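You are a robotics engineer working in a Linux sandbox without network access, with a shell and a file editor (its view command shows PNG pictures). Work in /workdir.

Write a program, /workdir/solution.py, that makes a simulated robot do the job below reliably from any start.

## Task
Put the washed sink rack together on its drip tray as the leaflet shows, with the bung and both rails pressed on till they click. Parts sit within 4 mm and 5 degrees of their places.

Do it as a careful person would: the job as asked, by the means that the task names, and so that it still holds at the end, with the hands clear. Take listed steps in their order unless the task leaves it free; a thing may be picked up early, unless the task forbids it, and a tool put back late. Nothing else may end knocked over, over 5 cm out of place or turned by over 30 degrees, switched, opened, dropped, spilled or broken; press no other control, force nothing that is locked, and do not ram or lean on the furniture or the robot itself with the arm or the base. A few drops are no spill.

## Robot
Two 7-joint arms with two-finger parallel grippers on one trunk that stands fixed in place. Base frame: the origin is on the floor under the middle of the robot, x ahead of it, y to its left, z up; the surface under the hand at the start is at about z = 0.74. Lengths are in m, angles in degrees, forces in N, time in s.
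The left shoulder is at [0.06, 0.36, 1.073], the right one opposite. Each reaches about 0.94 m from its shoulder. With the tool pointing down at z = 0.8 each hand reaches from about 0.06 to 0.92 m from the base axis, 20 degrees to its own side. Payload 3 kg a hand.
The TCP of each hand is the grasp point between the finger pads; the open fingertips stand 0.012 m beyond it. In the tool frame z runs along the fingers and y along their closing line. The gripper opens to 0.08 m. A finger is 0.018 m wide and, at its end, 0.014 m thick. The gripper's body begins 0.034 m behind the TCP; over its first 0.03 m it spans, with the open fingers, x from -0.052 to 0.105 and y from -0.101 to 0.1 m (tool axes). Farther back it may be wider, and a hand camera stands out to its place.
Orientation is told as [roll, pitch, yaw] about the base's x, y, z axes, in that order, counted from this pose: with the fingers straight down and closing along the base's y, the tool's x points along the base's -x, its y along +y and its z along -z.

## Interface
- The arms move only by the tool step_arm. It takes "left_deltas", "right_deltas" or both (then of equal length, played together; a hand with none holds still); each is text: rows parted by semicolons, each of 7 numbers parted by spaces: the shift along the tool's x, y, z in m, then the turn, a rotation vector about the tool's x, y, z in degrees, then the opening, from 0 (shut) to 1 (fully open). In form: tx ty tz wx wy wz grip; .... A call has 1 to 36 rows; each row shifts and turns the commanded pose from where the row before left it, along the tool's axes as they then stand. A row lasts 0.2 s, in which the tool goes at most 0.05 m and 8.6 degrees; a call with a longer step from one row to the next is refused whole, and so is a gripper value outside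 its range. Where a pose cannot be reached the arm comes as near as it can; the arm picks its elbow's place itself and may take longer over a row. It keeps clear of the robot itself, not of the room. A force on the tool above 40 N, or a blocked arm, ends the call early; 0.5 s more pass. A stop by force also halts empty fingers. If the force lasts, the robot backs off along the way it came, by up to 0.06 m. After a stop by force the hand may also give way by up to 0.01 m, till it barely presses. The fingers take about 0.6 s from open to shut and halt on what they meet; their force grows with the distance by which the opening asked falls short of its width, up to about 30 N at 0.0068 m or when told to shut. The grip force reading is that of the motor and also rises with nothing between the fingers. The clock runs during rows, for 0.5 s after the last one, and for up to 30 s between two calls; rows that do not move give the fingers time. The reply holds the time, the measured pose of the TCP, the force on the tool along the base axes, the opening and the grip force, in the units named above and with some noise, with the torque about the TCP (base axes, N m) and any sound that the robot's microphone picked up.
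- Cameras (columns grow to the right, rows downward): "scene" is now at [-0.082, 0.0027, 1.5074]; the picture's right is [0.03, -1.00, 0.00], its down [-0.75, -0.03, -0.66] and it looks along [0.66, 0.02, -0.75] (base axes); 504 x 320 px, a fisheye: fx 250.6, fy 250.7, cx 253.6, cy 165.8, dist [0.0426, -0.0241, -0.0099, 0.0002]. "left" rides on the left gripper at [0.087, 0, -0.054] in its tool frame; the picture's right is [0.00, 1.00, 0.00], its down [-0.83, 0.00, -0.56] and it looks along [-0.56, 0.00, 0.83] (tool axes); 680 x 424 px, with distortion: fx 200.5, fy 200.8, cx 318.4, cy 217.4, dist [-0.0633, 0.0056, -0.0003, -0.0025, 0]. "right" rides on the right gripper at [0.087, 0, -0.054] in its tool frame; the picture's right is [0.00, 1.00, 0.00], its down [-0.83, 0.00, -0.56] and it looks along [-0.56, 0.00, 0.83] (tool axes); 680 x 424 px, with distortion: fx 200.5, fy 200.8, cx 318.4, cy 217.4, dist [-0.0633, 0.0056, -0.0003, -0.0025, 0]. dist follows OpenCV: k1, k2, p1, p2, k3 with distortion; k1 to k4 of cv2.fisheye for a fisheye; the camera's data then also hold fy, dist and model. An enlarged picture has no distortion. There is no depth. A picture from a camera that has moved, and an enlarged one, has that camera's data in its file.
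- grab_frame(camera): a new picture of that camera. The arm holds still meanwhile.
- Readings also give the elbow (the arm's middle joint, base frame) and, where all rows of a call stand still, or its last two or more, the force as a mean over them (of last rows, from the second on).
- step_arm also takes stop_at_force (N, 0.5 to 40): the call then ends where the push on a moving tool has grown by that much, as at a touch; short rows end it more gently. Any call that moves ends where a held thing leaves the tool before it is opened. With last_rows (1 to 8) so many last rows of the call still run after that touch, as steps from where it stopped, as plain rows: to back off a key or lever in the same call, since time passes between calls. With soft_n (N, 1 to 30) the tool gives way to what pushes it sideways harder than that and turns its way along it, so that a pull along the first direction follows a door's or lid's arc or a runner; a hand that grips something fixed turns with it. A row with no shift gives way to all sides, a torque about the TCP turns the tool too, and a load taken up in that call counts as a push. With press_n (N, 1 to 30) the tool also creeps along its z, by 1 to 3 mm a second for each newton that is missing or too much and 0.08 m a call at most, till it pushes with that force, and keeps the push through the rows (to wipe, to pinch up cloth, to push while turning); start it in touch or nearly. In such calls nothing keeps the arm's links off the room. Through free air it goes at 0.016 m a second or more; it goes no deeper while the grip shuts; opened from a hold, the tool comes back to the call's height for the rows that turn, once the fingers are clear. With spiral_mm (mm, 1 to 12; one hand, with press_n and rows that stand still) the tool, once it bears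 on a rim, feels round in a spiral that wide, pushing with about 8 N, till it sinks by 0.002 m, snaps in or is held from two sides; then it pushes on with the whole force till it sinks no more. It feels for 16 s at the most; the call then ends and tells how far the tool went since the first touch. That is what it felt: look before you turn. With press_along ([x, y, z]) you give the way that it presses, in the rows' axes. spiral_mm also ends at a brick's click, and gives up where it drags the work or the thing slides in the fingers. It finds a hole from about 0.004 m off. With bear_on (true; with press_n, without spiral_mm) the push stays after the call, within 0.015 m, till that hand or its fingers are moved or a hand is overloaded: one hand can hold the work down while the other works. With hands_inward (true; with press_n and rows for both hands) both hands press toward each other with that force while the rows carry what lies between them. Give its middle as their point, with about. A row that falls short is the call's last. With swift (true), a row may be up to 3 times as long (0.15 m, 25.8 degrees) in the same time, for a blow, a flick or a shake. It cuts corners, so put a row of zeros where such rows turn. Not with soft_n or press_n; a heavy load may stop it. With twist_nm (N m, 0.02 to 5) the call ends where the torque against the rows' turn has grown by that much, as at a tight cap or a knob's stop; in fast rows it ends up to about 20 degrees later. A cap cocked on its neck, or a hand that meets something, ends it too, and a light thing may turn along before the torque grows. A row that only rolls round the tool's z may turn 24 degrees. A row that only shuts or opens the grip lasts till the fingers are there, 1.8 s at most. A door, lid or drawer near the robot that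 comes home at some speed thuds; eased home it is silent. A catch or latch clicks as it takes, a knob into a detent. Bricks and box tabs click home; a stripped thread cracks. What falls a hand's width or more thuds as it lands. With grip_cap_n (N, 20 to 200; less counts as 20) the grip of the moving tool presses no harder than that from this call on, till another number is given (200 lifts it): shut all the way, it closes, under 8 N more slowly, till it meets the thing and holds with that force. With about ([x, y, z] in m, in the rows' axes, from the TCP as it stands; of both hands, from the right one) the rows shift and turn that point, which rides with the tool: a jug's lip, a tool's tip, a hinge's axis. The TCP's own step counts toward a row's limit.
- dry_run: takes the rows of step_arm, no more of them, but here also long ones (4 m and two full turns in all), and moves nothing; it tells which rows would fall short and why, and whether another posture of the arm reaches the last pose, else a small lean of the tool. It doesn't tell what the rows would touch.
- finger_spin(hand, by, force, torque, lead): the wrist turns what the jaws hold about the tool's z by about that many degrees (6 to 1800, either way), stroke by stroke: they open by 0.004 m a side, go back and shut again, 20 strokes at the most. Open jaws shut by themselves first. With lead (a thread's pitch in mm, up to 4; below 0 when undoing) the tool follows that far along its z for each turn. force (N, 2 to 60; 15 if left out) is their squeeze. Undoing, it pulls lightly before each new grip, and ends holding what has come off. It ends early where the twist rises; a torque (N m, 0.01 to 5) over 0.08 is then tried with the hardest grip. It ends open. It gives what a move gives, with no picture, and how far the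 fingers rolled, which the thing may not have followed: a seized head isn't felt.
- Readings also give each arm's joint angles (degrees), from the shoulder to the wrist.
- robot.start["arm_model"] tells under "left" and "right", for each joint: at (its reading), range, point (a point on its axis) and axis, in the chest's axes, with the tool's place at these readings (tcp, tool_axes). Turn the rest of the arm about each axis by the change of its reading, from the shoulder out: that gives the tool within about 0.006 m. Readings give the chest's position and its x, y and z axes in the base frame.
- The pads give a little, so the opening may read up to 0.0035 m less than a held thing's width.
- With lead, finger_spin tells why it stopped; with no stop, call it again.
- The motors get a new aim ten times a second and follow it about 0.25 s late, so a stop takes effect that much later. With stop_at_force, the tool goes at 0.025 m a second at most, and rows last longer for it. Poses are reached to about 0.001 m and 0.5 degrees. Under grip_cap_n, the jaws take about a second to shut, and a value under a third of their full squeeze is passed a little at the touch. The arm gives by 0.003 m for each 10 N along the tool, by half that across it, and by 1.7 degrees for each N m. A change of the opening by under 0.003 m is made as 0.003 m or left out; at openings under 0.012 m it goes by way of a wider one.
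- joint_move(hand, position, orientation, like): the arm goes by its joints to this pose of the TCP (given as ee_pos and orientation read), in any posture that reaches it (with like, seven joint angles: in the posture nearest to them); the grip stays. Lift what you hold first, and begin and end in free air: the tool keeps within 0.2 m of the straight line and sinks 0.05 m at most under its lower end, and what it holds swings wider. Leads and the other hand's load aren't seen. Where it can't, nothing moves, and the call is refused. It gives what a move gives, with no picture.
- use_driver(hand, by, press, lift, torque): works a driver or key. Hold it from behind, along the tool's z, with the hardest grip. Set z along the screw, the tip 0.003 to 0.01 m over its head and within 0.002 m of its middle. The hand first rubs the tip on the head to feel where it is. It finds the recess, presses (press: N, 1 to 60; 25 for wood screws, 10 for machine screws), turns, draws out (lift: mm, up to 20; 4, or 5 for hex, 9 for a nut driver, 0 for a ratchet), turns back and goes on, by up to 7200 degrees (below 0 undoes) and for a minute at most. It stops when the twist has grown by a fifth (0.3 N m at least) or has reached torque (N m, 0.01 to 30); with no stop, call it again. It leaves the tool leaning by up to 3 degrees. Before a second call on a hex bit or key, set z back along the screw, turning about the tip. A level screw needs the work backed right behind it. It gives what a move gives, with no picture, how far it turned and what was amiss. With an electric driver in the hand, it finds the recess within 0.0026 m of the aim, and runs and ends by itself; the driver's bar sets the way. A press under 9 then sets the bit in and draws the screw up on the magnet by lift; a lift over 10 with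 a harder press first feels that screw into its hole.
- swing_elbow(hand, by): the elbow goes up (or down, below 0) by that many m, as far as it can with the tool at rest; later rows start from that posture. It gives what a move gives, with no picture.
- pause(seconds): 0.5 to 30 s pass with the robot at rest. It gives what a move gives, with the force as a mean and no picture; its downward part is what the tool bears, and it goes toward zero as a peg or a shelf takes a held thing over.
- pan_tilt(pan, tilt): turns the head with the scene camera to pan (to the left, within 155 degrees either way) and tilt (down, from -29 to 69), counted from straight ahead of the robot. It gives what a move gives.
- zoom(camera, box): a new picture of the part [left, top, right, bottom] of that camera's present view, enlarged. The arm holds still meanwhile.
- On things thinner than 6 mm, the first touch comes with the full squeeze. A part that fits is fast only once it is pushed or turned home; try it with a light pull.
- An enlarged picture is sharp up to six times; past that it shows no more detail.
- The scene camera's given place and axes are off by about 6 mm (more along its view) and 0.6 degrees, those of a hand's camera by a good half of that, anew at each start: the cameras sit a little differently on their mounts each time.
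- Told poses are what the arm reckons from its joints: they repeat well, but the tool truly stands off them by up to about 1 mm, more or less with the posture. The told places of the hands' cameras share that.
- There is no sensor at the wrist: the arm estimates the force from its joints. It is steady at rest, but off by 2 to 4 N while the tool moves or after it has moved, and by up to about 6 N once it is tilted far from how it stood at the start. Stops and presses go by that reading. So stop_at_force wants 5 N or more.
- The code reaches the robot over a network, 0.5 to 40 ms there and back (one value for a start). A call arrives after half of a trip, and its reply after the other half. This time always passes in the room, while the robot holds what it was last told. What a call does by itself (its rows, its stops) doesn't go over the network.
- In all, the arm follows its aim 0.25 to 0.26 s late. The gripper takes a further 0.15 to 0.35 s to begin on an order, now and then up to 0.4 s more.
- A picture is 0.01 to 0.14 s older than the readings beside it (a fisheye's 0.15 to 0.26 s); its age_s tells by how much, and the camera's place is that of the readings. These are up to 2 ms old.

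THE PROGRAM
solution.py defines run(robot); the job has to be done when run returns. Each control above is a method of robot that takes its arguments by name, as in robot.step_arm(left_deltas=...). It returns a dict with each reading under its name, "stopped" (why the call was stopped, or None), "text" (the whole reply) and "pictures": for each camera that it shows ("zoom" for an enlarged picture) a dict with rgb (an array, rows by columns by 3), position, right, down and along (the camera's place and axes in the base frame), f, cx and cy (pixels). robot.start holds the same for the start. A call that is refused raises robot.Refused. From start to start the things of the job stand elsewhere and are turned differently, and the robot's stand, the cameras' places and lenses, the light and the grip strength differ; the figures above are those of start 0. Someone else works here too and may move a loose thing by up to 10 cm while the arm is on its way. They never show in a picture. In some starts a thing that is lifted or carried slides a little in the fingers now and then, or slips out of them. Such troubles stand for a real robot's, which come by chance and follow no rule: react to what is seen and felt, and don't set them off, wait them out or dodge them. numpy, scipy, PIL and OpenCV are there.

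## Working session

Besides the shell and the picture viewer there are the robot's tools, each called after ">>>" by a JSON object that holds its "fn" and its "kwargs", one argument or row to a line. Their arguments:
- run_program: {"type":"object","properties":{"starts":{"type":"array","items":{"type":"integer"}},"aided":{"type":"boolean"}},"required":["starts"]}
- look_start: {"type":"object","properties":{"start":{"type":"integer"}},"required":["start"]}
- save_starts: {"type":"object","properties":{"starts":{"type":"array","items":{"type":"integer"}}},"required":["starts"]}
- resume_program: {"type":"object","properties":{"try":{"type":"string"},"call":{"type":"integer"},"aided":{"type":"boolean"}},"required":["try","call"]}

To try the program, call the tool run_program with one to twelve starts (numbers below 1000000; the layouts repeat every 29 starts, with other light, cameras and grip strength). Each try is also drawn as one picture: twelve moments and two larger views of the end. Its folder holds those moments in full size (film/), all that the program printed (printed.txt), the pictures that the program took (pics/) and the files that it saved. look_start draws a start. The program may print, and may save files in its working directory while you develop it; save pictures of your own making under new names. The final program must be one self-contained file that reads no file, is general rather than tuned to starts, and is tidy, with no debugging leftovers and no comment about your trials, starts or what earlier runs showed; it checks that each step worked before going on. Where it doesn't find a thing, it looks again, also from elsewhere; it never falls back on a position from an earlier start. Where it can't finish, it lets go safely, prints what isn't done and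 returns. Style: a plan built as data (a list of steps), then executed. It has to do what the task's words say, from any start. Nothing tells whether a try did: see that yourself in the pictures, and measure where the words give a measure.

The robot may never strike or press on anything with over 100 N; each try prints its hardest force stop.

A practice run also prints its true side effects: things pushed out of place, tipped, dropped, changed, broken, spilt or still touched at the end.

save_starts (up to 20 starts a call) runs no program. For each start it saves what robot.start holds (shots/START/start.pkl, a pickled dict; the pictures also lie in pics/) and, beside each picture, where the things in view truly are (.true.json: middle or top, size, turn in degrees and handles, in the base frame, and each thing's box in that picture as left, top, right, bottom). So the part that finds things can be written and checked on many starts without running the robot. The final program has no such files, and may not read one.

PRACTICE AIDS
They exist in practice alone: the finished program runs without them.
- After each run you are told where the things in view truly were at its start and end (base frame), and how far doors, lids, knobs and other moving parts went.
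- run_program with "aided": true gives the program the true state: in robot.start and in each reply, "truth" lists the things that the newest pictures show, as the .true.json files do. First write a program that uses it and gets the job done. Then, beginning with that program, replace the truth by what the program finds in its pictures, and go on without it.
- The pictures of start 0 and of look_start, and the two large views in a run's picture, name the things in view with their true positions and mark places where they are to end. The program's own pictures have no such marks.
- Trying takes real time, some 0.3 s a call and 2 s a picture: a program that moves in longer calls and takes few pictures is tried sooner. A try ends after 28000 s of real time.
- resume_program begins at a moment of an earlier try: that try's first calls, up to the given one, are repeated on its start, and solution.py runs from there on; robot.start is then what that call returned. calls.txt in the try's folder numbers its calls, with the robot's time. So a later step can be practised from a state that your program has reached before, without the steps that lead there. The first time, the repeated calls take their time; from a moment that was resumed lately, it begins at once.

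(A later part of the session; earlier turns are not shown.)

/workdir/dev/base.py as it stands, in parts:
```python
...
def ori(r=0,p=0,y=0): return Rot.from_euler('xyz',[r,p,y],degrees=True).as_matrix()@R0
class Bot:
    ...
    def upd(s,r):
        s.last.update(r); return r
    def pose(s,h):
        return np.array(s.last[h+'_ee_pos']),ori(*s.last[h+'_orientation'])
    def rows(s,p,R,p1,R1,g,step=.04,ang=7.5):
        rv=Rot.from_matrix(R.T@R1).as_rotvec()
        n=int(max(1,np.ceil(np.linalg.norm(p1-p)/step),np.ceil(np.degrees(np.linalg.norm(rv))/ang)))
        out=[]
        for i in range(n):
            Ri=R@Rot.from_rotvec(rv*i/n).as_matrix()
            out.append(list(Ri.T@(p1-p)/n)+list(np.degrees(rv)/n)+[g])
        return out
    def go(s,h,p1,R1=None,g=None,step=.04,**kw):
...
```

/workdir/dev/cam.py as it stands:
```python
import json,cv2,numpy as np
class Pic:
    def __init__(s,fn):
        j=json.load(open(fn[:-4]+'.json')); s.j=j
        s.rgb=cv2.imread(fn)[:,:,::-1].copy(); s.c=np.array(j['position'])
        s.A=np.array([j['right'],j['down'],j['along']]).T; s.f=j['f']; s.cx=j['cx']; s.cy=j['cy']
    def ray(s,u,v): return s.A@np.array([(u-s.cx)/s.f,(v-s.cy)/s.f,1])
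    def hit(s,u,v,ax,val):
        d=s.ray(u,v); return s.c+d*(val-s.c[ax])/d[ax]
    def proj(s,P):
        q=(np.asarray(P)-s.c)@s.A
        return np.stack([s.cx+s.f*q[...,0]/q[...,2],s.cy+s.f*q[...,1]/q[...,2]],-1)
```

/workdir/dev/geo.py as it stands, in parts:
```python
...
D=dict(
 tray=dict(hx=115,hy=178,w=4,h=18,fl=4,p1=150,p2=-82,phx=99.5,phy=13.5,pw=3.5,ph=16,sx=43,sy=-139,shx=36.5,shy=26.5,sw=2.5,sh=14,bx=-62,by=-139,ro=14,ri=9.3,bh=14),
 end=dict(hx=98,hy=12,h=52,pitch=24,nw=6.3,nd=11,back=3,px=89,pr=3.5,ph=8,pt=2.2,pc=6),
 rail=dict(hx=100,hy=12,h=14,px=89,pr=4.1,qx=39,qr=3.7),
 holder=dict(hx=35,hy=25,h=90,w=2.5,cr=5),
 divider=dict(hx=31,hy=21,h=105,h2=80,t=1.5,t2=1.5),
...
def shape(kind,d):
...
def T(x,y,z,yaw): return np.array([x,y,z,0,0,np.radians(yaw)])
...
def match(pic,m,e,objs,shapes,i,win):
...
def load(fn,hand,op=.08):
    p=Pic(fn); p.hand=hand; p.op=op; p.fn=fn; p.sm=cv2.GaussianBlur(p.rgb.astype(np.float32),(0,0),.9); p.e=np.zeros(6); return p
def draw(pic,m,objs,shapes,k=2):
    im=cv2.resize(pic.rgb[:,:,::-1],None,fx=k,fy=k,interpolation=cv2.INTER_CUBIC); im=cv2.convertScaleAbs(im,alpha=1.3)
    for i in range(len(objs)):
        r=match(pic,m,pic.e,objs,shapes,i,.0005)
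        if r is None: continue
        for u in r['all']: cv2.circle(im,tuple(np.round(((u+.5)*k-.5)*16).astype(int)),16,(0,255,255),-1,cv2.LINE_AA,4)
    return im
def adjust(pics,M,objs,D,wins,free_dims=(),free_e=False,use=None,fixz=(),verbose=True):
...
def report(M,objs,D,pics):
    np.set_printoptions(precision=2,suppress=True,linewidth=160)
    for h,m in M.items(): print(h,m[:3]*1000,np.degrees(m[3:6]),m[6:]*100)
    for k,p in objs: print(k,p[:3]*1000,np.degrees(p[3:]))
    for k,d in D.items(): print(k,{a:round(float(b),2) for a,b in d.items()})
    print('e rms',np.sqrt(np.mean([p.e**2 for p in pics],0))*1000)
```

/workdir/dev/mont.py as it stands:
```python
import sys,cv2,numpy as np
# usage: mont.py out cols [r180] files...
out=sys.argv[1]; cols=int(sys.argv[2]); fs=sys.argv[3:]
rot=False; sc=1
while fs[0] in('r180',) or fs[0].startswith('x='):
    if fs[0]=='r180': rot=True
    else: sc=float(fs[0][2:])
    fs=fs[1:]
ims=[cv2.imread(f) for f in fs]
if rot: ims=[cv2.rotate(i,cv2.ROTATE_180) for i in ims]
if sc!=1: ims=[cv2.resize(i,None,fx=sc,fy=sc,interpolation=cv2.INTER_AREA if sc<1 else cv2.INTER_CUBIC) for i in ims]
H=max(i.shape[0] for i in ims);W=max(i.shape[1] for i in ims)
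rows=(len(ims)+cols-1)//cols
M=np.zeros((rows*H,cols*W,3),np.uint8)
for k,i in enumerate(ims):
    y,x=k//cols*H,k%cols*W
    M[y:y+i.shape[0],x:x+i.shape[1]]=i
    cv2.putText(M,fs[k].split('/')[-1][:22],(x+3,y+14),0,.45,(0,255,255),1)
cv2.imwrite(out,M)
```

```bash
cd /workdir; cat > dev/fit1.py <<'E'
from geo import *
import glob,pickle
D['tray'].update(hx=112,hy=177.5,w=4,h=17,fl=4,p1=148,p2=-82,phx=98.5,phy=12.5,pw=4,ph=15,sx=45,sy=-139,shx=35.5,shy=25.5,sw=3,sh=15,bx=-60,by=-139,ro=14,ri=9,bh=15)
D['end'].update(h=50,pitch=26,nw=5.5,nd=10.5,back=3,px=91,pr=3,ph=10,pt=1.8,pc=8)
D['rail'].update(px=91,pr=3.6,qr=3.3); D['holder'].update(w=3); D['divider'].update(h2=79,t=1.5); D['bung'].update(z1=8.5,rs=8.5)
D['block'].update(hx=55,hy=35,h=15.5); D['rest'].update(w=10,h=18.5,nw=5.4,cw=9,ch=6)
fs=sorted(glob.glob('runs/007_start8/pics/*zoom.png'))
pics=[load(f,'right' if i<27 else 'left') for i,f in enumerate(fs)]
objs=[('tray',T(.774,.103,.74,0)),('end',T(.796,-.135,.74,-2)),('end',T(.793,-.199,.74,180)),('holder',T(.608,-.246,.74,-16)),('divider',T(.61,-.331,.74,16)),('bung',T(.696,-.243,.74,0)),
('rail',T(.592,.201,.74,91)),('rail',T(.606,-.041,.74,84)),('hoop',T(.833,-.271,.744,-22)),('hoop',T(.818,-.308,.744,-22)),('block',T(.8255,-.2895,.74,-22)),('rest',T(.83,.449,.74,2))]+[('rod',T(.83+.032*i,.4486+.0009*i,.759,92)) for i in range(-3,4)]
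M={h:np.zeros(8) for h in('left','right')}
adjust(pics,M,objs,D,[.004,.003,.002,.002,.001],use=('rail','bung','holder','end','divider','rest'))
sh={k:shape(k,d) for k,d in D.items()}
best=[]
for dx in np.arange(-.03,.031,.003):
  for dy in np.arange(-.03,.031,.003):
    objs[0]=('tray',T(.774+dx,.103+dy,.74,0)); p=pics[0]
    r=match(p,M[p.hand],p.e,objs[:1],sh,0,.001); best.append((r['w'].sum(),dx,dy))
_,dx,dy=max(best); print(dx,dy); objs[0]=('tray',T(.774+dx,.103+dy,.74,0))
adjust(pics,M,objs,D,[.002,.0015,.001,.001],use=('rail','bung','holder','end','divider','rest','tray'))
adjust(pics,M,objs,D,[.001,.001],free_e=True)
sh=adjust(pics,M,objs,D,[.001,.0007,.0007,.0005,.0005,.0004,.0004],free_dims=list(D),free_e=True,fixz=[('rail','h'),('holder','cr')])
report(M,objs,D,pics)
pickle.dump((M,objs,D,[p.e for p in pics]),open('dev/fit1.pkl','wb'))
for i,p in enumerate(pics): cv2.imwrite('pics/g_%02d.png'%i,cv2.rotate(draw(p,M[p.hand],objs,sh,1),cv2.ROTATE_180))
E
time python3 dev/fit1.py; python3 dev/mont.py pics/m.png 2 pics/g_{01,03,07,11,12,15}.png
```

```text
win 0.004 n 7246 med mm 0.761
win 0.003 n 7237 med mm 0.258
win 0.002 n 7205 med mm 0.216
win 0.002 n 7185 med mm 0.216
win 0.001 n 7088 med mm 0.192
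0.002999999999999989 -6.938893903907228e-18
win 0.002 n 14786 med mm 0.257
win 0.0015 n 14726 med mm 0.253
win 0.001 n 14613 med mm 0.250
win 0.001 n 14594 med mm 0.253
win 0.001 n 17683 med mm 0.178
win 0.001 n 17569 med mm 0.171
win 0.001 n 17533 med mm 0.120
win 0.0007 n 17012 med mm 0.111
win 0.0007 n 16891 med mm 0.106
win 0.0005 n 16511 med mm 0.102
win 0.0005 n 16501 med mm 0.101
win 0.0004 n 16491 med mm 0.101
win 0.0004 n 16486 med mm 0.101
left [ 2.69 -1.28 -3.44] [ 0.1   0.34 -0.47] [ 0.62 -0.06]
right [ 0.52 -1.86  2.85] [ 0.44 -0.01 -0.31] [0.24 0.03]
tray [775.35 102.48 740.  ] [0.   0.   0.16]
end [ 796.83 -134.24  740.  ] [ 0.    0.   -2.31]
end [ 793.63 -198.21  740.  ] [  0.     0.   179.84]
holder [ 608.78 -245.75  740.  ] [  0.     0.   -16.05]
divider [ 610.8  -331.03  740.  ] [ 0.    0.   16.58]
bung [ 696.93 -242.99  740.  ] [0. 0. 0.]
rail [592.66 201.02 740.  ] [ 0.   0.  90.9]
rail [607.14 -41.19 740.  ] [ 0.    0.   83.62]
hoop [ 833.95 -271.02  744.  ] [ -0.18   0.05 -22.04]
hoop [ 819.11 -307.96  744.  ] [  0.07  -0.25 -22.14]
block [ 826.63 -289.4   740.  ] [  0.     0.   -22.02]
rest [828.6  449.65 740.  ] [0.   0.   1.72]
rod [734.17 447.07 760.39] [ 0.    0.   91.71]
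rod [766.26 447.8  760.17] [ 0.    0.   91.73]
rod [798.27 448.73 759.72] [ 0.    0.   91.83]
rod [830.24 449.64 760.49] [ 0.    0.   91.71]
rod [862.27 450.59 759.67] [ 0.   0.  91.6]
rod [894.46 451.57 759.86] [ 0.    0.   91.57]
rod [926.49 452.53 759.01] [ 0.    0.   92.04]
tray {'hx': 112.16, 'hy': 177.19, 'w': 4.09, 'h': 17.23, 'fl': 3.82, 'p1': 148.03, 'p2': -82.11, 'phx': 98.66, 'phy': 12.61, 'pw': 3.81, 'ph': 15.47, 'sx': 44.91, 'sy': -139.16, 'shx': 35.63, 'shy': 25.61, 'sw': 2.84, 'sh': 15.39, 'bx': -60.04, 'by': -139.16, 'ro': 14.01, 'ri': 9.39, 'bh': 15.4}
end {'hx': 97.89, 'hy': 11.89, 'h': 49.55, 'pitch': 26.04, 'nw': 5.52, 'nd': 10.82, 'back': 5.46, 'px': 91.18, 'pr': 3.36, 'ph': 10.42, 'pt': 1.98, 'pc': 8.0}
rail {'hx': 100.06, 'hy': 12.06, 'h': 14.0, 'px': 91.02, 'pr': 3.74, 'qx': 39.01, 'qr': 3.34}
holder {'hx': 35.0, 'hy': 24.99, 'h': 89.03, 'w': 3.01, 'cr': 5.0}
divider {'hx': 31.01, 'hy': 21.32, 'h': 103.85, 'h2': 76.98, 't': 1.83, 't2': 1.46}
bung {'r': 12.98, 'h': 24.96, 'c': 2.26, 'rt': 11.02, 'z1': 8.66, 'rs': 8.83}
hoop {'hx': 39.02, 'r': 2.95, 'h': 64.71}
block {'hx': 55.08, 'hy': 35.01, 'h': 15.31}
rod {'r': 3.43, 'hx': 120.69}
rest {'y': 79.99, 'w': 9.96, 'hx': 116.0, 'h': 18.52, 'nw': 5.43, 'cw': 9.32, 'ch': 4.65}
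e rms [0.16 0.18 0.12 0.26 0.33 0.3 ]
real	0m25.609s
user	0m32.234s
sys	0m1.195s
```

View /workdir/pics/m.png

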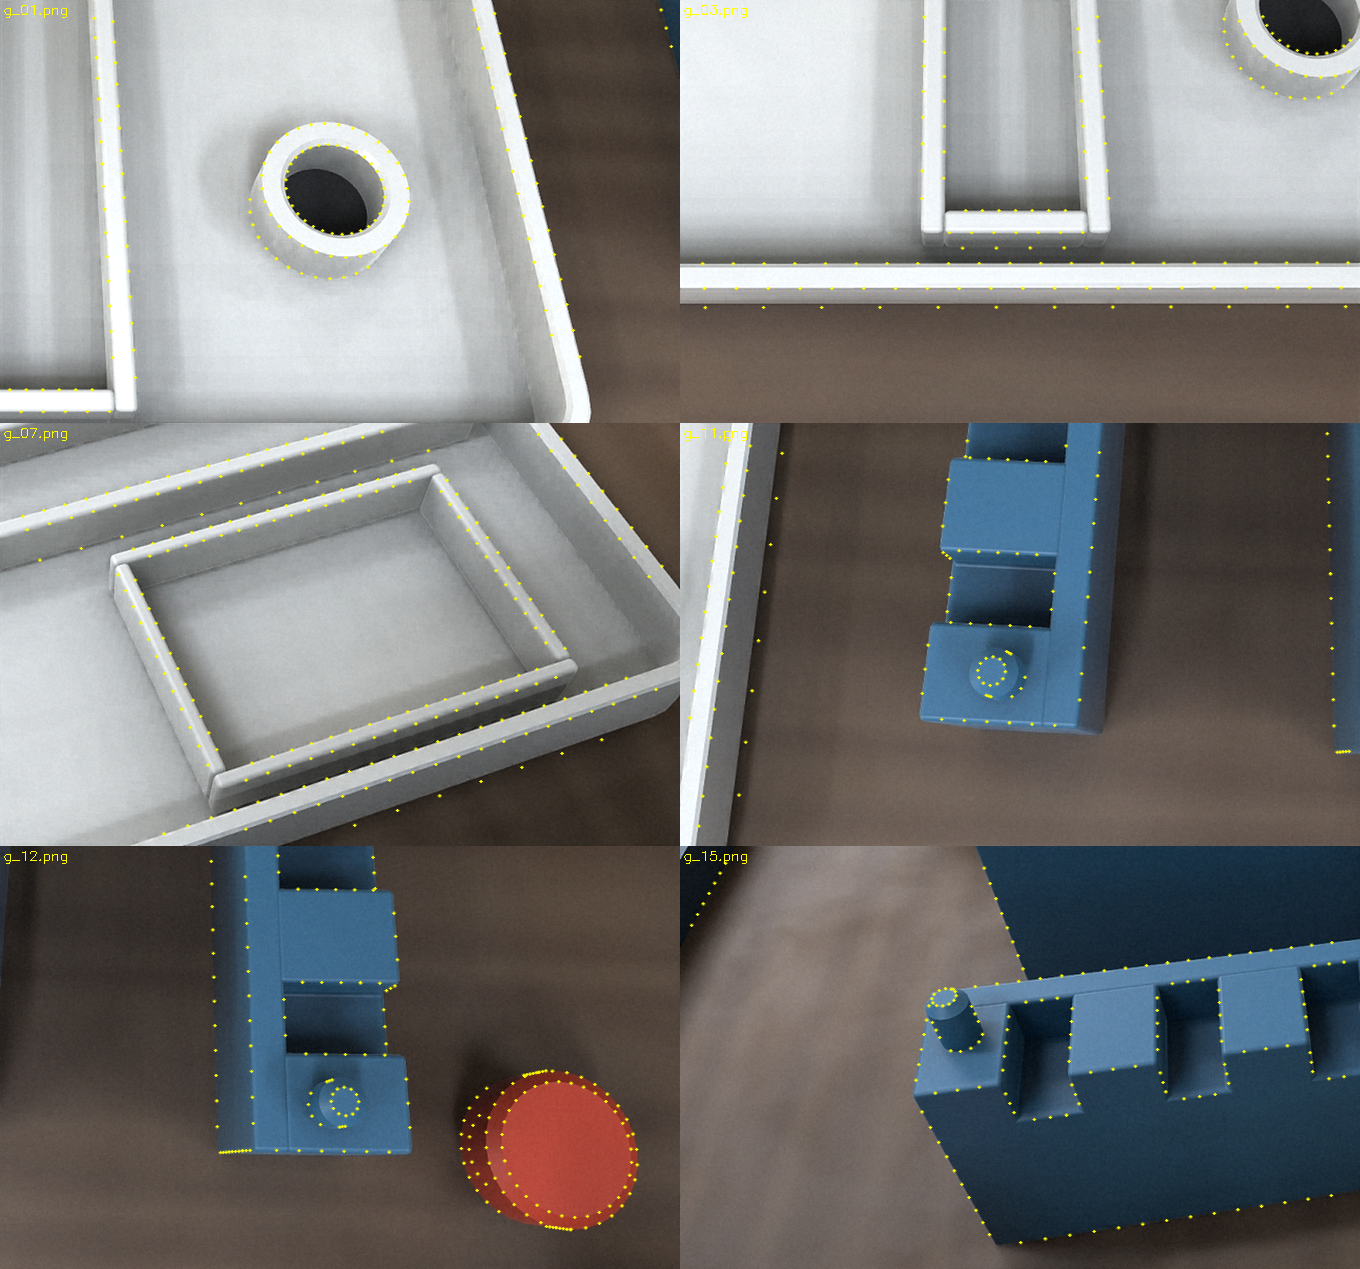

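```bash
cd /workdir; cat dev/base.py > solution.py; cat >> solution.py <<'E'
def run(robot):
    b=Bot(robot); np.set_printoptions(precision=2,suppress=True)
    def err(h,p1,R1,tag=''):
        p,R=b.pose(h); print(tag,(p-p1)*1000,np.degrees(Rot.from_matrix(R@R1.T).as_rotvec()),b.last[h+'_force'],b.last['t'])
    def raw(h,rows,**kw):
        return b.upd(robot.step_arm(**{h+'_deltas':';'.join(' '.join('%.6f'%v for v in r) for r in rows)},**kw))
    b.go('right',[0.55,-0.35,1.05],ori())
    for h,p1,R1 in (('left',np.array([.775,.25,.86]),ori(0,-10,0)),('left',np.array([.77,.02,.86]),ori(0,-15,0)),('left',np.array([.80,.135,.86]),ori(0,-15,0)@Rot.from_euler('z',90,degrees=True).as_matrix())):
        print('-----')
        p,R=b.pose(h); raw(h,b.rows(p,R,p1,R1,1)); err(h,p1,R1,'move')
        raw(h,[[0]*6+[1]]); err(h,p1,R1,'zero')
        raw(h,[[0]*6+[1]]); err(h,p1,R1,'zero')
        for i in range(5):
            p,R=b.pose(h); raw(h,b.rows(p,R,p1,R1,1)); err(h,p1,R1,'corr')
        d=R1.T@np.array([0,0,-.002])
        for i in range(5):
            p1=p1+[0,0,-.002]; raw(h,[list(d)+[0,0,0,1]]); err(h,p1,R1,'down')
        for i in range(3):
            p,R=b.pose(h); raw(h,b.rows(p,R,p1,R1,1)); err(h,p1,R1,'corr')
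        for i in range(2):
            p1=p1+[0,0,-.004]; raw(h,[list(d/2)+[0,0,0,1]]*4,stop_at_force=6); err(h,p1,R1,'sdown')
        d=R1.T@np.array([0,.0002,0])
        for i in range(5):
            p1=p1+[0,.0002,0]; raw(h,[list(d)+[0,0,0,1]]); err(h,p1,R1,'side')
E
```

```text
(no output)
```

>>> {"fn": "run_program", "kwargs": {
  "starts": [8]
}}

```text
start 8: the program ran to its end; ended at 60 s after 70 calls; force stops 0; side effects: none; picture: runs/008_start8/film.png
truly, at the start (base frame, m): rack end middle [0.796, -0.135, 0.77], turned -92.0 degrees; rack end middle [0.793, -0.199, 0.77], turned 90.0 degrees; rack rod middle [0.734, 0.446, 0.759], turned -178.0 degrees; rack rod middle [0.766, 0.447, 0.759], turned -178.0 degrees; rack rod middle [0.798, 0.448, 0.759], turned -178.0 degrees; rack rod middle [0.83, 0.449, 0.759], turned -178.0 degrees; rack rod middle [0.862, 0.45, 0.759], turned -178.0 degrees; rack rod middle [0.894, 0.45, 0.759], turned -178.0 degrees; rack rod middle [0.926, 0.451, 0.759], turned -178.0 degrees; plate hoop middle [0.833, -0.271, 0.778], turned -112.0 degrees; plate hoop middle [0.818, -0.308, 0.778], turned -112.0 degrees; chopstick holder middle [0.608, -0.246, 0.785], turned -106.0 degrees; cross divider middle [0.61, -0.331, 0.792], turned -74.0 degrees; drain bung middle [0.696, -0.243, 0.752], turned -102.0 degrees; clamp rail middle [0.592, 0.201, 0.747], turned 1.0 degrees; clamp rail middle [0.606, -0.041, 0.747], turned -6.0 degrees
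truly, at the end (base frame, m): rack end middle [0.796, -0.135, 0.77], turned -92.0 degrees; rack end middle [0.793, -0.199, 0.77], turned 90.0 degrees; rack rod middle [0.734, 0.446, 0.759], turned -178.0 degrees; rack rod middle [0.766, 0.447, 0.759], turned -178.0 degrees; rack rod middle [0.798, 0.448, 0.759], turned -178.0 degrees; rack rod middle [0.83, 0.449, 0.759], turned -178.0 degrees; rack rod middle [0.862, 0.45, 0.759], turned -178.0 degrees; rack rod middle [0.894, 0.45, 0.759], turned -178.0 degrees; rack rod middle [0.926, 0.451, 0.759], turned -178.0 degrees; plate hoop middle [0.833, -0.271, 0.778], turned -112.0 degrees; plate hoop middle [0.818, -0.308, 0.778], turned -112.0 degrees; chopstick holder middle [0.608, -0.246, 0.785], turned -106.0 degrees; cross divider middle [0.61, -0.331, 0.792], turned -74.0 degrees; drain bung middle [0.696, -0.243, 0.752], turned -102.0 degrees; clamp rail middle [0.592, 0.201, 0.747], turned 1.0 degrees; clamp rail middle [0.606, -0.041, 0.747], turned -6.0 degrees
3
corr [ 0.  -0.1 -0.1] [ 0.1  -0.2   0.33] [0.6, 1.3, -0.3] 26.0
corr [-0.1  0.4  0.2] [-0.  -0.2 -0.2] [1.4, 0.7, -0.4] 26.7
corr [-0.3  0.2  0.3] [-0.1   0.4  -0.23] [0.8, 1.4, -0.1] 27.4
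down [-0.1  0.3  0.5] [-0.1   0.3  -0.23] [0.1, 0.2, 1.7] 28.1
down [-0.1  0.3  0.2] [-0.1   0.3  -0.23] [-0.1, 0.8, 1.8] 28.9
down [-0.1  0.4  0.3] [-0.1   0.3  -0.23] [0.8, 1.5, 2.4] 29.6
down [-0.1  0.2 -0.5] [ 0.   0.3 -0.2] [0.1, 1.1, 1.5] 30.3
down [0.  0.2 0.7] [-0.1   0.3  -0.23] [-0.7, 1.6, 1.9] 31.0
corr [ 0.3 -0.7  0.3] [ 0.  -0.2  0.1] [-0.1, 1.0, -0.1] 31.7
corr [ 0.   0.4 -1.1] [-0.1   0.3   0.17] [0.8, 0.7, 1.1] 32.4
corr [0.  0.3 0.6] [ 0.  -0.2  0.2] [0.3, 1.3, -0.2] 33.1
sdown [0.  0.4 0.5] [ 0.  -0.2  0.2] [0.2, 0.9, 0.9] 34.5
sdown [-0.7 -0.2  0.1] [ 0.  -0.2  0.2] [0.9, 0.7, 0.9] 35.8
side [-0.7 -0.3  0.1] [ 0.  -0.2  0.2] [0.9, 0.7, 1.0] 36.5
side [-0.7 -0.5  0.1] [ 0.  -0.2  0.2] [0.9, 0.8, 1.0] 37.2
side [-0.7 -0.7  0.1] [ 0.  -0.2  0.2] [0.9, 0.7, 1.0] 37.9
side [-0.7  0.4  0.1] [ 0.  -0.2  0.2] [0.9, -0.2, 1.3] 38.6
side [-0.8  0.1  0.2] [ 0.  -0.2  0.2] [0.9, -0.2, 1.2] 39.3
-----
move [0.4 0.2 0.6] [ 0.2  0.1 -0.2] [0.5, 0.2, -0.3] 42.6
zero [ 0.6 -0.8 -0.2] [ 0.1  0.2 -0.1] [-0.5, 1.1, -0.3] 43.3
zero [ 0.6 -0.8 -0.1] [ 0.1  0.2 -0.1] [-0.5, 1.1, -0.4] 44.0
corr [0.4 0.2 0. ] [ 0.1  0.2 -0.1] [-0.9, 0.3, 0.0] 44.7
corr [-0.8 -0.1  0.5] [-0.3 -0.4 -0.1] [0.1, 1.4, -0.7] 45.4
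corr [-0.6  0.2 -0.8] [ 0.1  0.2 -0.1] [-0.3, 1.4, 0.2] 46.1
corr [0.6 0.1 0.1] [ 0.1  0.2 -0.1] [-0.3, 0.9, -0.7] 46.9
corr [0.6 0.1 0.2] [ 0.2 -0.4  0.4] [-0.2, 1.0, -0.7] 47.6
down [ 0.8 -0.4 -0.5] [-0.3 -0.4  0.4] [-0.1, 0.6, -0.5] 48.3
down [ 0.5 -0.2  0.6] [-0.3 -0.4  0.4] [-0.1, 0.2, 0.1] 49.0
down [0.7 0.  0.4] [-0.3 -0.4  0.4] [-1.1, 1.0, 1.8] 49.7
down [ 0.7 -0.2 -0.2] [-0.3 -0.4  0.4] [-0.5, 0.9, 0.6] 50.4
down [ 0.7  0.2 -0.3] [-0.3 -0.4  0.4] [-0.1, 0.9, 1.2] 51.3
corr [-0.3 -0.3  0.7] [ 0.1  0.2 -0.1] [0.2, 0.8, 0.6] 52.0
corr [-0.3 -0.1 -0.1] [ 0.1  0.2 -0.1] [0.1, 0.3, 0.7] 52.7
corr [ 0.6  0.  -0.2] [ 0.2 -0.3 -0.1] [0.0, 0.9, 0.3] 53.4
sdown [0.6 0.5 0.2] [ 0.2 -0.3 -0.1] [0.6, 1.1, 0.5] 54.8
sdown [ 0.1  0.5 -0.5] [ 0.2 -0.3 -0.1] [-0.2, 1.2, 1.7] 56.1
side [ 0.1  0.3 -0.3] [ 0.2 -0.3 -0.1] [-0.2, 1.3, 1.7] 56.8
side [ 0.1  0.1 -0.3] [ 0.2 -0.3 -0.1] [-0.2, 1.2, 1.7] 57.5
side [ 0.1 -0.1 -0.3] [ 0.2 -0.3 -0.1] [-0.2, 1.3, 1.8] 58.2
side [ 0.1 -0.3 -0.3] [ 0.2 -0.3 -0.1] [-0.2, 1.3, 1.8] 58.9
side [ 0.   0.6 -0.2] [ 0.2 -0.3 -0.1] [-0.1, 0.1, 1.2] 59.6
```

```bash
cd /workdir; cat runs/008_start8/printed.txt
```

```text
go right [ 0.55 -0.35  1.05] -> [0.5501, -0.3505, 1.0502] [0.2, 0.0, 0.0] [0.1, 1.3, -2.8] 0.0799 None [] 1.5
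-----
move [-0.4  0.   0. ] [-0.   0.1  0.1] [-1.2, 0.3, -0.5] 3.7
zero [-0.3  0.  -0.2] [ 0.  -0.1  0.1] [-1.0, 0.2, -0.6] 4.4
zero [-0.3  0.1 -0.1] [ 0.  -0.1  0.1] [-1.1, 0.2, -0.6] 5.1
corr [-0.3  0.1 -0.2] [ 0.  -0.1  0.1] [-1.1, 0.2, -0.6] 5.8
corr [ 0.9  0.2 -0.6] [0.  0.  0.1] [-1.0, 0.6, -0.1] 6.5
corr [ 0.  -0.1  1. ] [-0.  -0.1 -0.5] [0.1, 1.0, -0.4] 7.2
corr [-0.2  0.1 -0.4] [-0.1   0.5   0.08] [0.3, 1.4, 0.5] 8.0
corr [-0.2  0.1  0. ] [ 0.  -0.1  0.1] [0.3, 0.4, 0.4] 8.7
down [-0.3  0.1 -0.4] [0.  0.  0.1] [-0.2, 0.4, 0.0] 9.4
down [-0.3  0.  -0.5] [0.  0.  0.1] [0.1, 0.5, 1.6] 10.1
down [-0.3  0.1 -0.5] [0.  0.  0.1] [0.2, 0.9, 1.0] 10.8
down [-0.2 -0.2  0.3] [0.  0.  0.1] [-0.4, 1.3, 0.8] 11.5
down [-0.2 -0.2 -0.3] [0.  0.  0.1] [-0.4, 0.9, 1.3] 12.2
corr [-0.1 -0.3 -0.2] [0.  0.  0.1] [-0.4, 1.0, 1.2] 12.9
corr [0.4 0.1 0.5] [0.  0.  0.1] [0.0, 1.0, 0.7] 13.7
corr [0.5 0.  0.7] [0.  0.  0.1] [0.1, 1.0, 0.8] 14.4
sdown [-0.4 -0.1  0.2] [ 0.  -0.1  0.1] [0.2, 0.2, -0.4] 15.7
sdown [-0.2 -0.2  0.2] [0.  0.  0.1] [0.3, 0.5, 1.1] 17.0
side [-0.2 -0.4  0.2] [0.  0.  0.1] [0.4, 0.4, 1.1] 17.7
side [-0.3  0.2 -0.9] [0.  0.  0.1] [0.0, 0.0, 0.8] 18.4
side [-0.3  0.  -0.8] [0.  0.  0.1] [0.0, 0.0, 0.8] 19.2
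side [-0.3 -0.2 -0.8] [0.  0.  0.1] [0.0, 0.0, 0.8] 19.9
side [-0.3 -0.4 -0.8] [0.  0.  0.1] [0.0, 0.0, 0.8] 20.6
-----
move [-1.5  0.4 -0.3] [ 0.19 -0.1  -0.15] [1.0, 0.4, 0.2] 22.4
zero [-1.4  0.8 -0.3] [ 0.1  -0.2  -0.17] [0.4, 0.6, -0.1] 23.1
zero [-1.4  0.8 -0.3] [ 0.1  -0.2  -0.17] [0.4, 0.6, -0.1] 23.8
corr [ 0.4 -0.1  0. ] [ 0.1  -0.2  -0.17] [0.1, 0.8, -0.5] 24.6
corr [ 0.2 -0.2 -0.2] [ 0.   0.4 -0.2] [-0.3, 1.2, -0.8] 25.3
corr [ 0.  -0.1 -0.1] [ 0.1  -0.2   0.33] [0.6, 1.3, -0.3] 26.0
corr [-0.1  0.4  0.2] [-0.  -0.2 -0.2] [1.4, 0.7, -0.4] 26.7
corr [-0.3  0.2  0.3] [-0.1   0.4  -0.23] [0.8, 1.4, -0.1] 27.4
down [-0.1  0.3  0.5] [-0.1   0.3  -0.23] [0.1, 0.2, 1.7] 28.1
down [-0.1  0.3  0.2] [-0.1   0.3  -0.23] [-0.1, 0.8, 1.8] 28.9
down [-0.1  0.4  0.3] [-0.1   0.3  -0.23] [0.8, 1.5, 2.4] 29.6
down [-0.1  0.2 -0.5] [ 0.   0.3 -0.2] [0.1, 1.1, 1.5] 30.3
down [0.  0.2 0.7] [-0.1   0.3  -0.23] [-0.7, 1.6, 1.9] 31.0
corr [ 0.3 -0.7  0.3] [ 0.  -0.2  0.1] [-0.1, 1.0, -0.1] 31.7
corr [ 0.   0.4 -1.1] [-0.1   0.3   0.17] [0.8, 0.7, 1.1] 32.4
corr [0.  0.3 0.6] [ 0.  -0.2  0.2] [0.3, 1.3, -0.2] 33.1
sdown [0.  0.4 0.5] [ 0.  -0.2  0.2] [0.2, 0.9, 0.9] 34.5
sdown [-0.7 -0.2  0.1] [ 0.  -0.2  0.2] [0.9, 0.7, 0.9] 35.8
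side [-0.7 -0.3  0.1] [ 0.  -0.2  0.2] [0.9, 0.7, 1.0] 36.5
side [-0.7 -0.5  0.1] [ 0.  -0.2  0.2] [0.9, 0.8, 1.0] 37.2
side [-0.7 -0.7  0.1] [ 0.  -0.2  0.2] [0.9, 0.7, 1.0] 37.9
side [-0.7  0.4  0.1] [ 0.  -0.2  0.2] [0.9, -0.2, 1.3] 38.6
side [-0.8  0.1  0.2] [ 0.  -0.2  0.2] [0.9, -0.2, 1.2] 39.3
-----
move [0.4 0.2 0.6] [ 0.2  0.1 -0.2] [0.5, 0.2, -0.3] 42.6
zero [ 0.6 -0.8 -0.2] [ 0.1  0.2 -0.1] [-0.5, 1.1, -0.3] 43.3
zero [ 0.6 -0.8 -0.1] [ 0.1  0.2 -0.1] [-0.5, 1.1, -0.4] 44.0
corr [0.4 0.2 0. ] [ 0.1  0.2 -0.1] [-0.9, 0.3, 0.0] 44.7
corr [-0.8 -0.1  0.5] [-0.3 -0.4 -0.1] [0.1, 1.4, -0.7] 45.4
corr [-0.6  0.2 -0.8] [ 0.1  0.2 -0.1] [-0.3, 1.4, 0.2] 46.1
corr [0.6 0.1 0.1] [ 0.1  0.2 -0.1] [-0.3, 0.9, -0.7] 46.9
corr [0.6 0.1 0.2] [ 0.2 -0.4  0.4] [-0.2, 1.0, -0.7] 47.6
down [ 0.8 -0.4 -0.5] [-0.3 -0.4  0.4] [-0.1, 0.6, -0.5] 48.3
down [ 0.5 -0.2  0.6] [-0.3 -0.4  0.4] [-0.1, 0.2, 0.1] 49.0
down [0.7 0.  0.4] [-0.3 -0.4  0.4] [-1.1, 1.0, 1.8] 49.7
down [ 0.7 -0.2 -0.2] [-0.3 -0.4  0.4] [-0.5, 0.9, 0.6] 50.4
down [ 0.7  0.2 -0.3] [-0.3 -0.4  0.4] [-0.1, 0.9, 1.2] 51.3
corr [-0.3 -0.3  0.7] [ 0.1  0.2 -0.1] [0.2, 0.8, 0.6] 52.0
corr [-0.3 -0.1 -0.1] [ 0.1  0.2 -0.1] [0.1, 0.3, 0.7] 52.7
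corr [ 0.6  0.  -0.2] [ 0.2 -0.3 -0.1] [0.0, 0.9, 0.3] 53.4
sdown [0.6 0.5 0.2] [ 0.2 -0.3 -0.1] [0.6, 1.1, 0.5] 54.8
sdown [ 0.1  0.5 -0.5] [ 0.2 -0.3 -0.1] [-0.2, 1.2, 1.7] 56.1
side [ 0.1  0.3 -0.3] [ 0.2 -0.3 -0.1] [-0.2, 1.3, 1.7] 56.8
side [ 0.1  0.1 -0.3] [ 0.2 -0.3 -0.1] [-0.2, 1.2, 1.7] 57.5
side [ 0.1 -0.1 -0.3] [ 0.2 -0.3 -0.1] [-0.2, 1.3, 1.8] 58.2
side [ 0.1 -0.3 -0.3] [ 0.2 -0.3 -0.1] [-0.2, 1.3, 1.8] 58.9
side [ 0.   0.6 -0.2] [ 0.2 -0.3 -0.1] [-0.1, 0.1, 1.2] 59.6
```

```bash
cd /workdir; cat dev/base.py > solution.py; cat >> solution.py <<'E'
def run(robot):
    b=Bot(robot); np.set_printoptions(precision=2,suppress=True)
    def raw(h,rows,**kw):
        return b.upd(robot.step_arm(**{h+'_deltas':';'.join(' '.join('%.6f'%v for v in r) for r in rows)},**kw))
    h='left'
    b.go('right',[0.55,-0.35,1.05],ori())
    b.go(h,[.775,.25,.86],ori(0,0,0))
    for name,k,f in (('yaw',5,lambda:-b.last['left_orientation'][2]),('pitch',4,lambda:b.last['left_orientation'][1]),('y',1,lambda:(b.last['left_ee_pos'][1]-.25)*1000)):
      for seq in ([.1]*12+[-.1]*14,[.37]*8+[-.37]*8,[2,-2,2.1,-2,2.1,-2,2.1,-2,2.1,-2,2.1,-2,-.5]):
        c=0;out=[]; z=f()
        for d in seq:
            r=[0]*6+[1]; r[k]=d*(.002 if k==1 else 1); raw(h,[r]); c+=d*(2 if k==1 else 1); out.append('%.2f:%.1f'%(c,f()-z))
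        print(name,' '.join(out))
E
```

```text
(no output)
```

>>> {"fn": "run_program", "kwargs": {
  "starts": [8]
}}

```text
start 8: the program ran to its end; ended at 123 s after 167 calls; force stops 0; side effects: none; picture: runs/009_start8/film.png
truly, at the start (base frame, m): rack end middle [0.796, -0.135, 0.77], turned -92.0 degrees; rack end middle [0.793, -0.199, 0.77], turned 90.0 degrees; rack rod middle [0.734, 0.446, 0.759], turned -178.0 degrees; rack rod middle [0.766, 0.447, 0.759], turned -178.0 degrees; rack rod middle [0.798, 0.448, 0.759], turned -178.0 degrees; rack rod middle [0.83, 0.449, 0.759], turned -178.0 degrees; rack rod middle [0.862, 0.45, 0.759], turned -178.0 degrees; rack rod middle [0.894, 0.45, 0.759], turned -178.0 degrees; rack rod middle [0.926, 0.451, 0.759], turned -178.0 degrees; plate hoop middle [0.833, -0.271, 0.778], turned -112.0 degrees; plate hoop middle [0.818, -0.308, 0.778], turned -112.0 degrees; chopstick holder middle [0.608, -0.246, 0.785], turned -106.0 degrees; cross divider middle [0.61, -0.331, 0.792], turned -74.0 degrees; drain bung middle [0.696, -0.243, 0.752], turned -102.0 degrees; clamp rail middle [0.592, 0.201, 0.747], turned 1.0 degrees; clamp rail middle [0.606, -0.041, 0.747], turned -6.0 degrees
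truly, at the end (base frame, m): rack end middle [0.796, -0.135, 0.77], turned -92.0 degrees; rack end middle [0.793, -0.199, 0.77], turned 90.0 degrees; rack rod middle [0.734, 0.446, 0.759], turned -178.0 degrees; rack rod middle [0.766, 0.447, 0.759], turned -178.0 degrees; rack rod middle [0.798, 0.448, 0.759], turned -178.0 degrees; rack rod middle [0.83, 0.449, 0.759], turned -178.0 degrees; rack rod middle [0.862, 0.45, 0.759], turned -178.0 degrees; rack rod middle [0.894, 0.45, 0.759], turned -178.0 degrees; rack rod middle [0.926, 0.451, 0.759], turned -178.0 degrees; plate hoop middle [0.833, -0.271, 0.778], turned -112.0 degrees; plate hoop middle [0.818, -0.308, 0.778], turned -112.0 degrees; chopstick holder middle [0.608, -0.246, 0.785], turned -106.0 degrees; cross divider middle [0.61, -0.331, 0.792], turned -74.0 degrees; drain bung middle [0.696, -0.243, 0.752], turned -102.0 degrees; clamp rail middle [0.592, 0.201, 0.747], turned 1.0 degrees; clamp rail middle [0.606, -0.041, 0.747], turned -6.0 degrees
go right [ 0.55 -0.35  1.05] -> [0.5501, -0.3505, 1.0502] [0.2, 0.0, 0.0] [0.1, 1.3, -2.8] 0.0799 None [] 1.5
go left [0.78 0.25 0.86] -> [0.7748, 0.2513, 0.8609] [0.0, -0.1, -0.1] [0.1, 0.4, 0.2] 0.0799 None [] 4.4
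yaw 0.10:0.0 0.20:0.0 0.30:0.0 0.40:0.0 0.50:0.5 0.60:0.5 0.70:0.5 0.80:0.5 0.90:0.5 1.00:1.0 1.10:1.0 1.20:1.0 1.10:1.0 1.00:1.0 0.90:1.0 0.80:0.6 0.70:0.5 0.60:0.5 0.50:0.5 0.40:0.5 0.30:0.0 0.20:0.0 0.10:0.0 0.00:0.0 -0.10:0.0 -0.20:-0.6
yaw 0.37:0.6 0.74:1.1 1.11:1.1 1.48:1.6 1.85:2.1 2.22:2.6 2.59:2.6 2.96:3.1 2.59:3.1 2.22:2.6 1.85:2.1 1.48:1.6 1.11:1.6 0.74:1.1 0.37:0.6 -0.00:0.1
yaw 2.00:2.3 0.00:0.4 2.10:2.2 0.10:0.4 2.20:2.4 0.20:0.5 2.30:2.4 0.30:0.5 2.40:2.4 0.40:0.6 2.50:2.6 0.50:0.9 0.00:0.4
pitch 0.10:0.0 0.20:0.0 0.30:0.5 0.40:0.5 0.50:0.5 0.60:0.5 0.70:0.5 0.80:0.9 0.90:1.0 1.00:1.0 1.10:1.0 1.20:1.0 1.10:1.0 1.00:1.0 0.90:1.0 0.80:1.0 0.70:1.0 0.60:1.0 0.50:0.5 0.40:0.5 0.30:0.5 0.20:0.5 0.10:0.5 0.00:-0.1 -0.10:0.0 -0.20:0.0
pitch 0.37:0.0 0.74:0.5 1.11:1.0 1.48:1.5 1.85:1.5 2.22:2.1 2.59:2.6 2.96:2.5 2.59:2.5 2.22:2.0 1.85:2.1 1.48:1.6 1.11:1.0 0.74:0.5 0.37:0.5 -0.00:0.0
pitch 2.00:2.0 0.00:0.2 2.10:1.8 0.10:0.0 2.20:1.9 0.20:0.4 2.30:1.9 0.30:0.4 2.40:2.1 0.40:0.5 2.50:2.4 0.50:0.6 0.00:0.0
y 0.20:0.0 0.40:0.1 0.60:0.0 0.80:1.0 1.00:0.9 1.20:0.9 1.40:0.9 1.60:0.9 1.80:1.9 2.00:1.9 2.20:1.9 2.40:1.9 2.20:1.9 2.00:1.9 1.80:1.9 1.60:1.9 1.40:0.8 1.20:0.9 1.00:0.9 0.80:0.9 0.60:0.9 0.40:0.9 0.20:-0.1 0.00:0.0 -0.20:-0.1 -0.40:-0.1
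y 0.74:0.1 1.48:0.8 2.22:1.8 2.96:1.8 3.70:2.9 4.44:4.0 5.18:3.9 5.92:4.9 5.18:4.8 4.44:3.7 3.70:2.7 2.96:2.8 2.22:1.8 1.48:0.7 0.74:0.7 -0.00:-0.6
y 4.00:4.5 0.00:-0.1 4.20:4.1 0.20:0.3 4.40:4.7 0.40:0.4 4.60:4.6 0.60:0.5 4.80:4.8 0.80:1.1 5.00:4.6 1.00:1.4 0.00:0.3
```

```bash
cd /workdir; python3 - <<'E'
import sys; sys.path.insert(0,'dev')
from cam import *
from base import ori
import pickle
np.set_printoptions(precision=1,suppress=True,linewidth=150)
def ray(fn,u,v,rot=False):
    p=Pic(fn); H,W=p.rgb.shape[:2]
    if rot: u,v=W-1-u,H-1-v
    return p,u,v
for a in (('runs/004_start0/pics/017_zoom.png',128,297,True),('runs/005_start0/pics/013_zoom.png',375,104,True),('runs/005_start0/pics/024_zoom.png',866-680,612-423,True),('runs/005_start0/pics/024_zoom.png',1172-680,440-423,True),('runs/004_start0/pics/003_zoom.png',31,457)):
    p,u,v=ray(*a); print(p.hit(u,v,2,.74)*1000)
for a,y in ((('runs/004_start0/pics/004_zoom.png',88,39),.21),(('runs/004_start0/pics/005_zoom.png',464,33),-.15)):
    p,u,v=ray(*a)
    for x in(.95,.98,1.0,1.03,1.06): print(x,p.hit(u,v,0,x)*1000)
for h in('left','right'):
    L=[]
    for s in range(20):
        d=pickle.load(open(f'shots/{s}/start.pkl','rb')); R=ori(*d[h+'_orientation']); p=d['pictures'][h]
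        L.append(np.r_[R.T@(p['position']-d[h+'_ee_pos'])*1000,R.T@p['along']*1000,d['pictures']['scene']['f']])
    print(h,np.mean(L,0),np.std(L,0))
E
python3 dev/mont.py pics/m.png 2 pics/g_{17,34,35,27}.png
```

```text
[912.7 236.2 740. ]
[ 927.4 -192.6  740. ]
[ 925.9 -180.1  740. ]
[1122.2 -174.5  740. ]
[898.8 226.6 740. ]
0.95 [ 950.   213.2 1044.8]
0.98 [ 980.   219.3 1031.4]
1.0 [1000.   223.4 1022.4]
1.03 [1030.   229.5 1009. ]
1.06 [1060.   235.6  995.5]
0.95 [ 950.  -165.9 1054. ]
0.98 [ 980.  -170.8 1040.8]
1.0 [1000.  -174.1 1032. ]
1.03 [1030.  -179.  1018.8]
1.06 [1060.  -183.9 1005.6]
left [  86.8    0.1  -52.6 -562.3   -0.5  826.9  250.6] [0.8 0.8 0.2 0.7 1.  0.5 0. ]
right [  86.4   -0.   -53.9 -562.4   -0.4  826.9  250.6] [0.5 0.4 0.4 0.7 1.  0.5 0. ]
```

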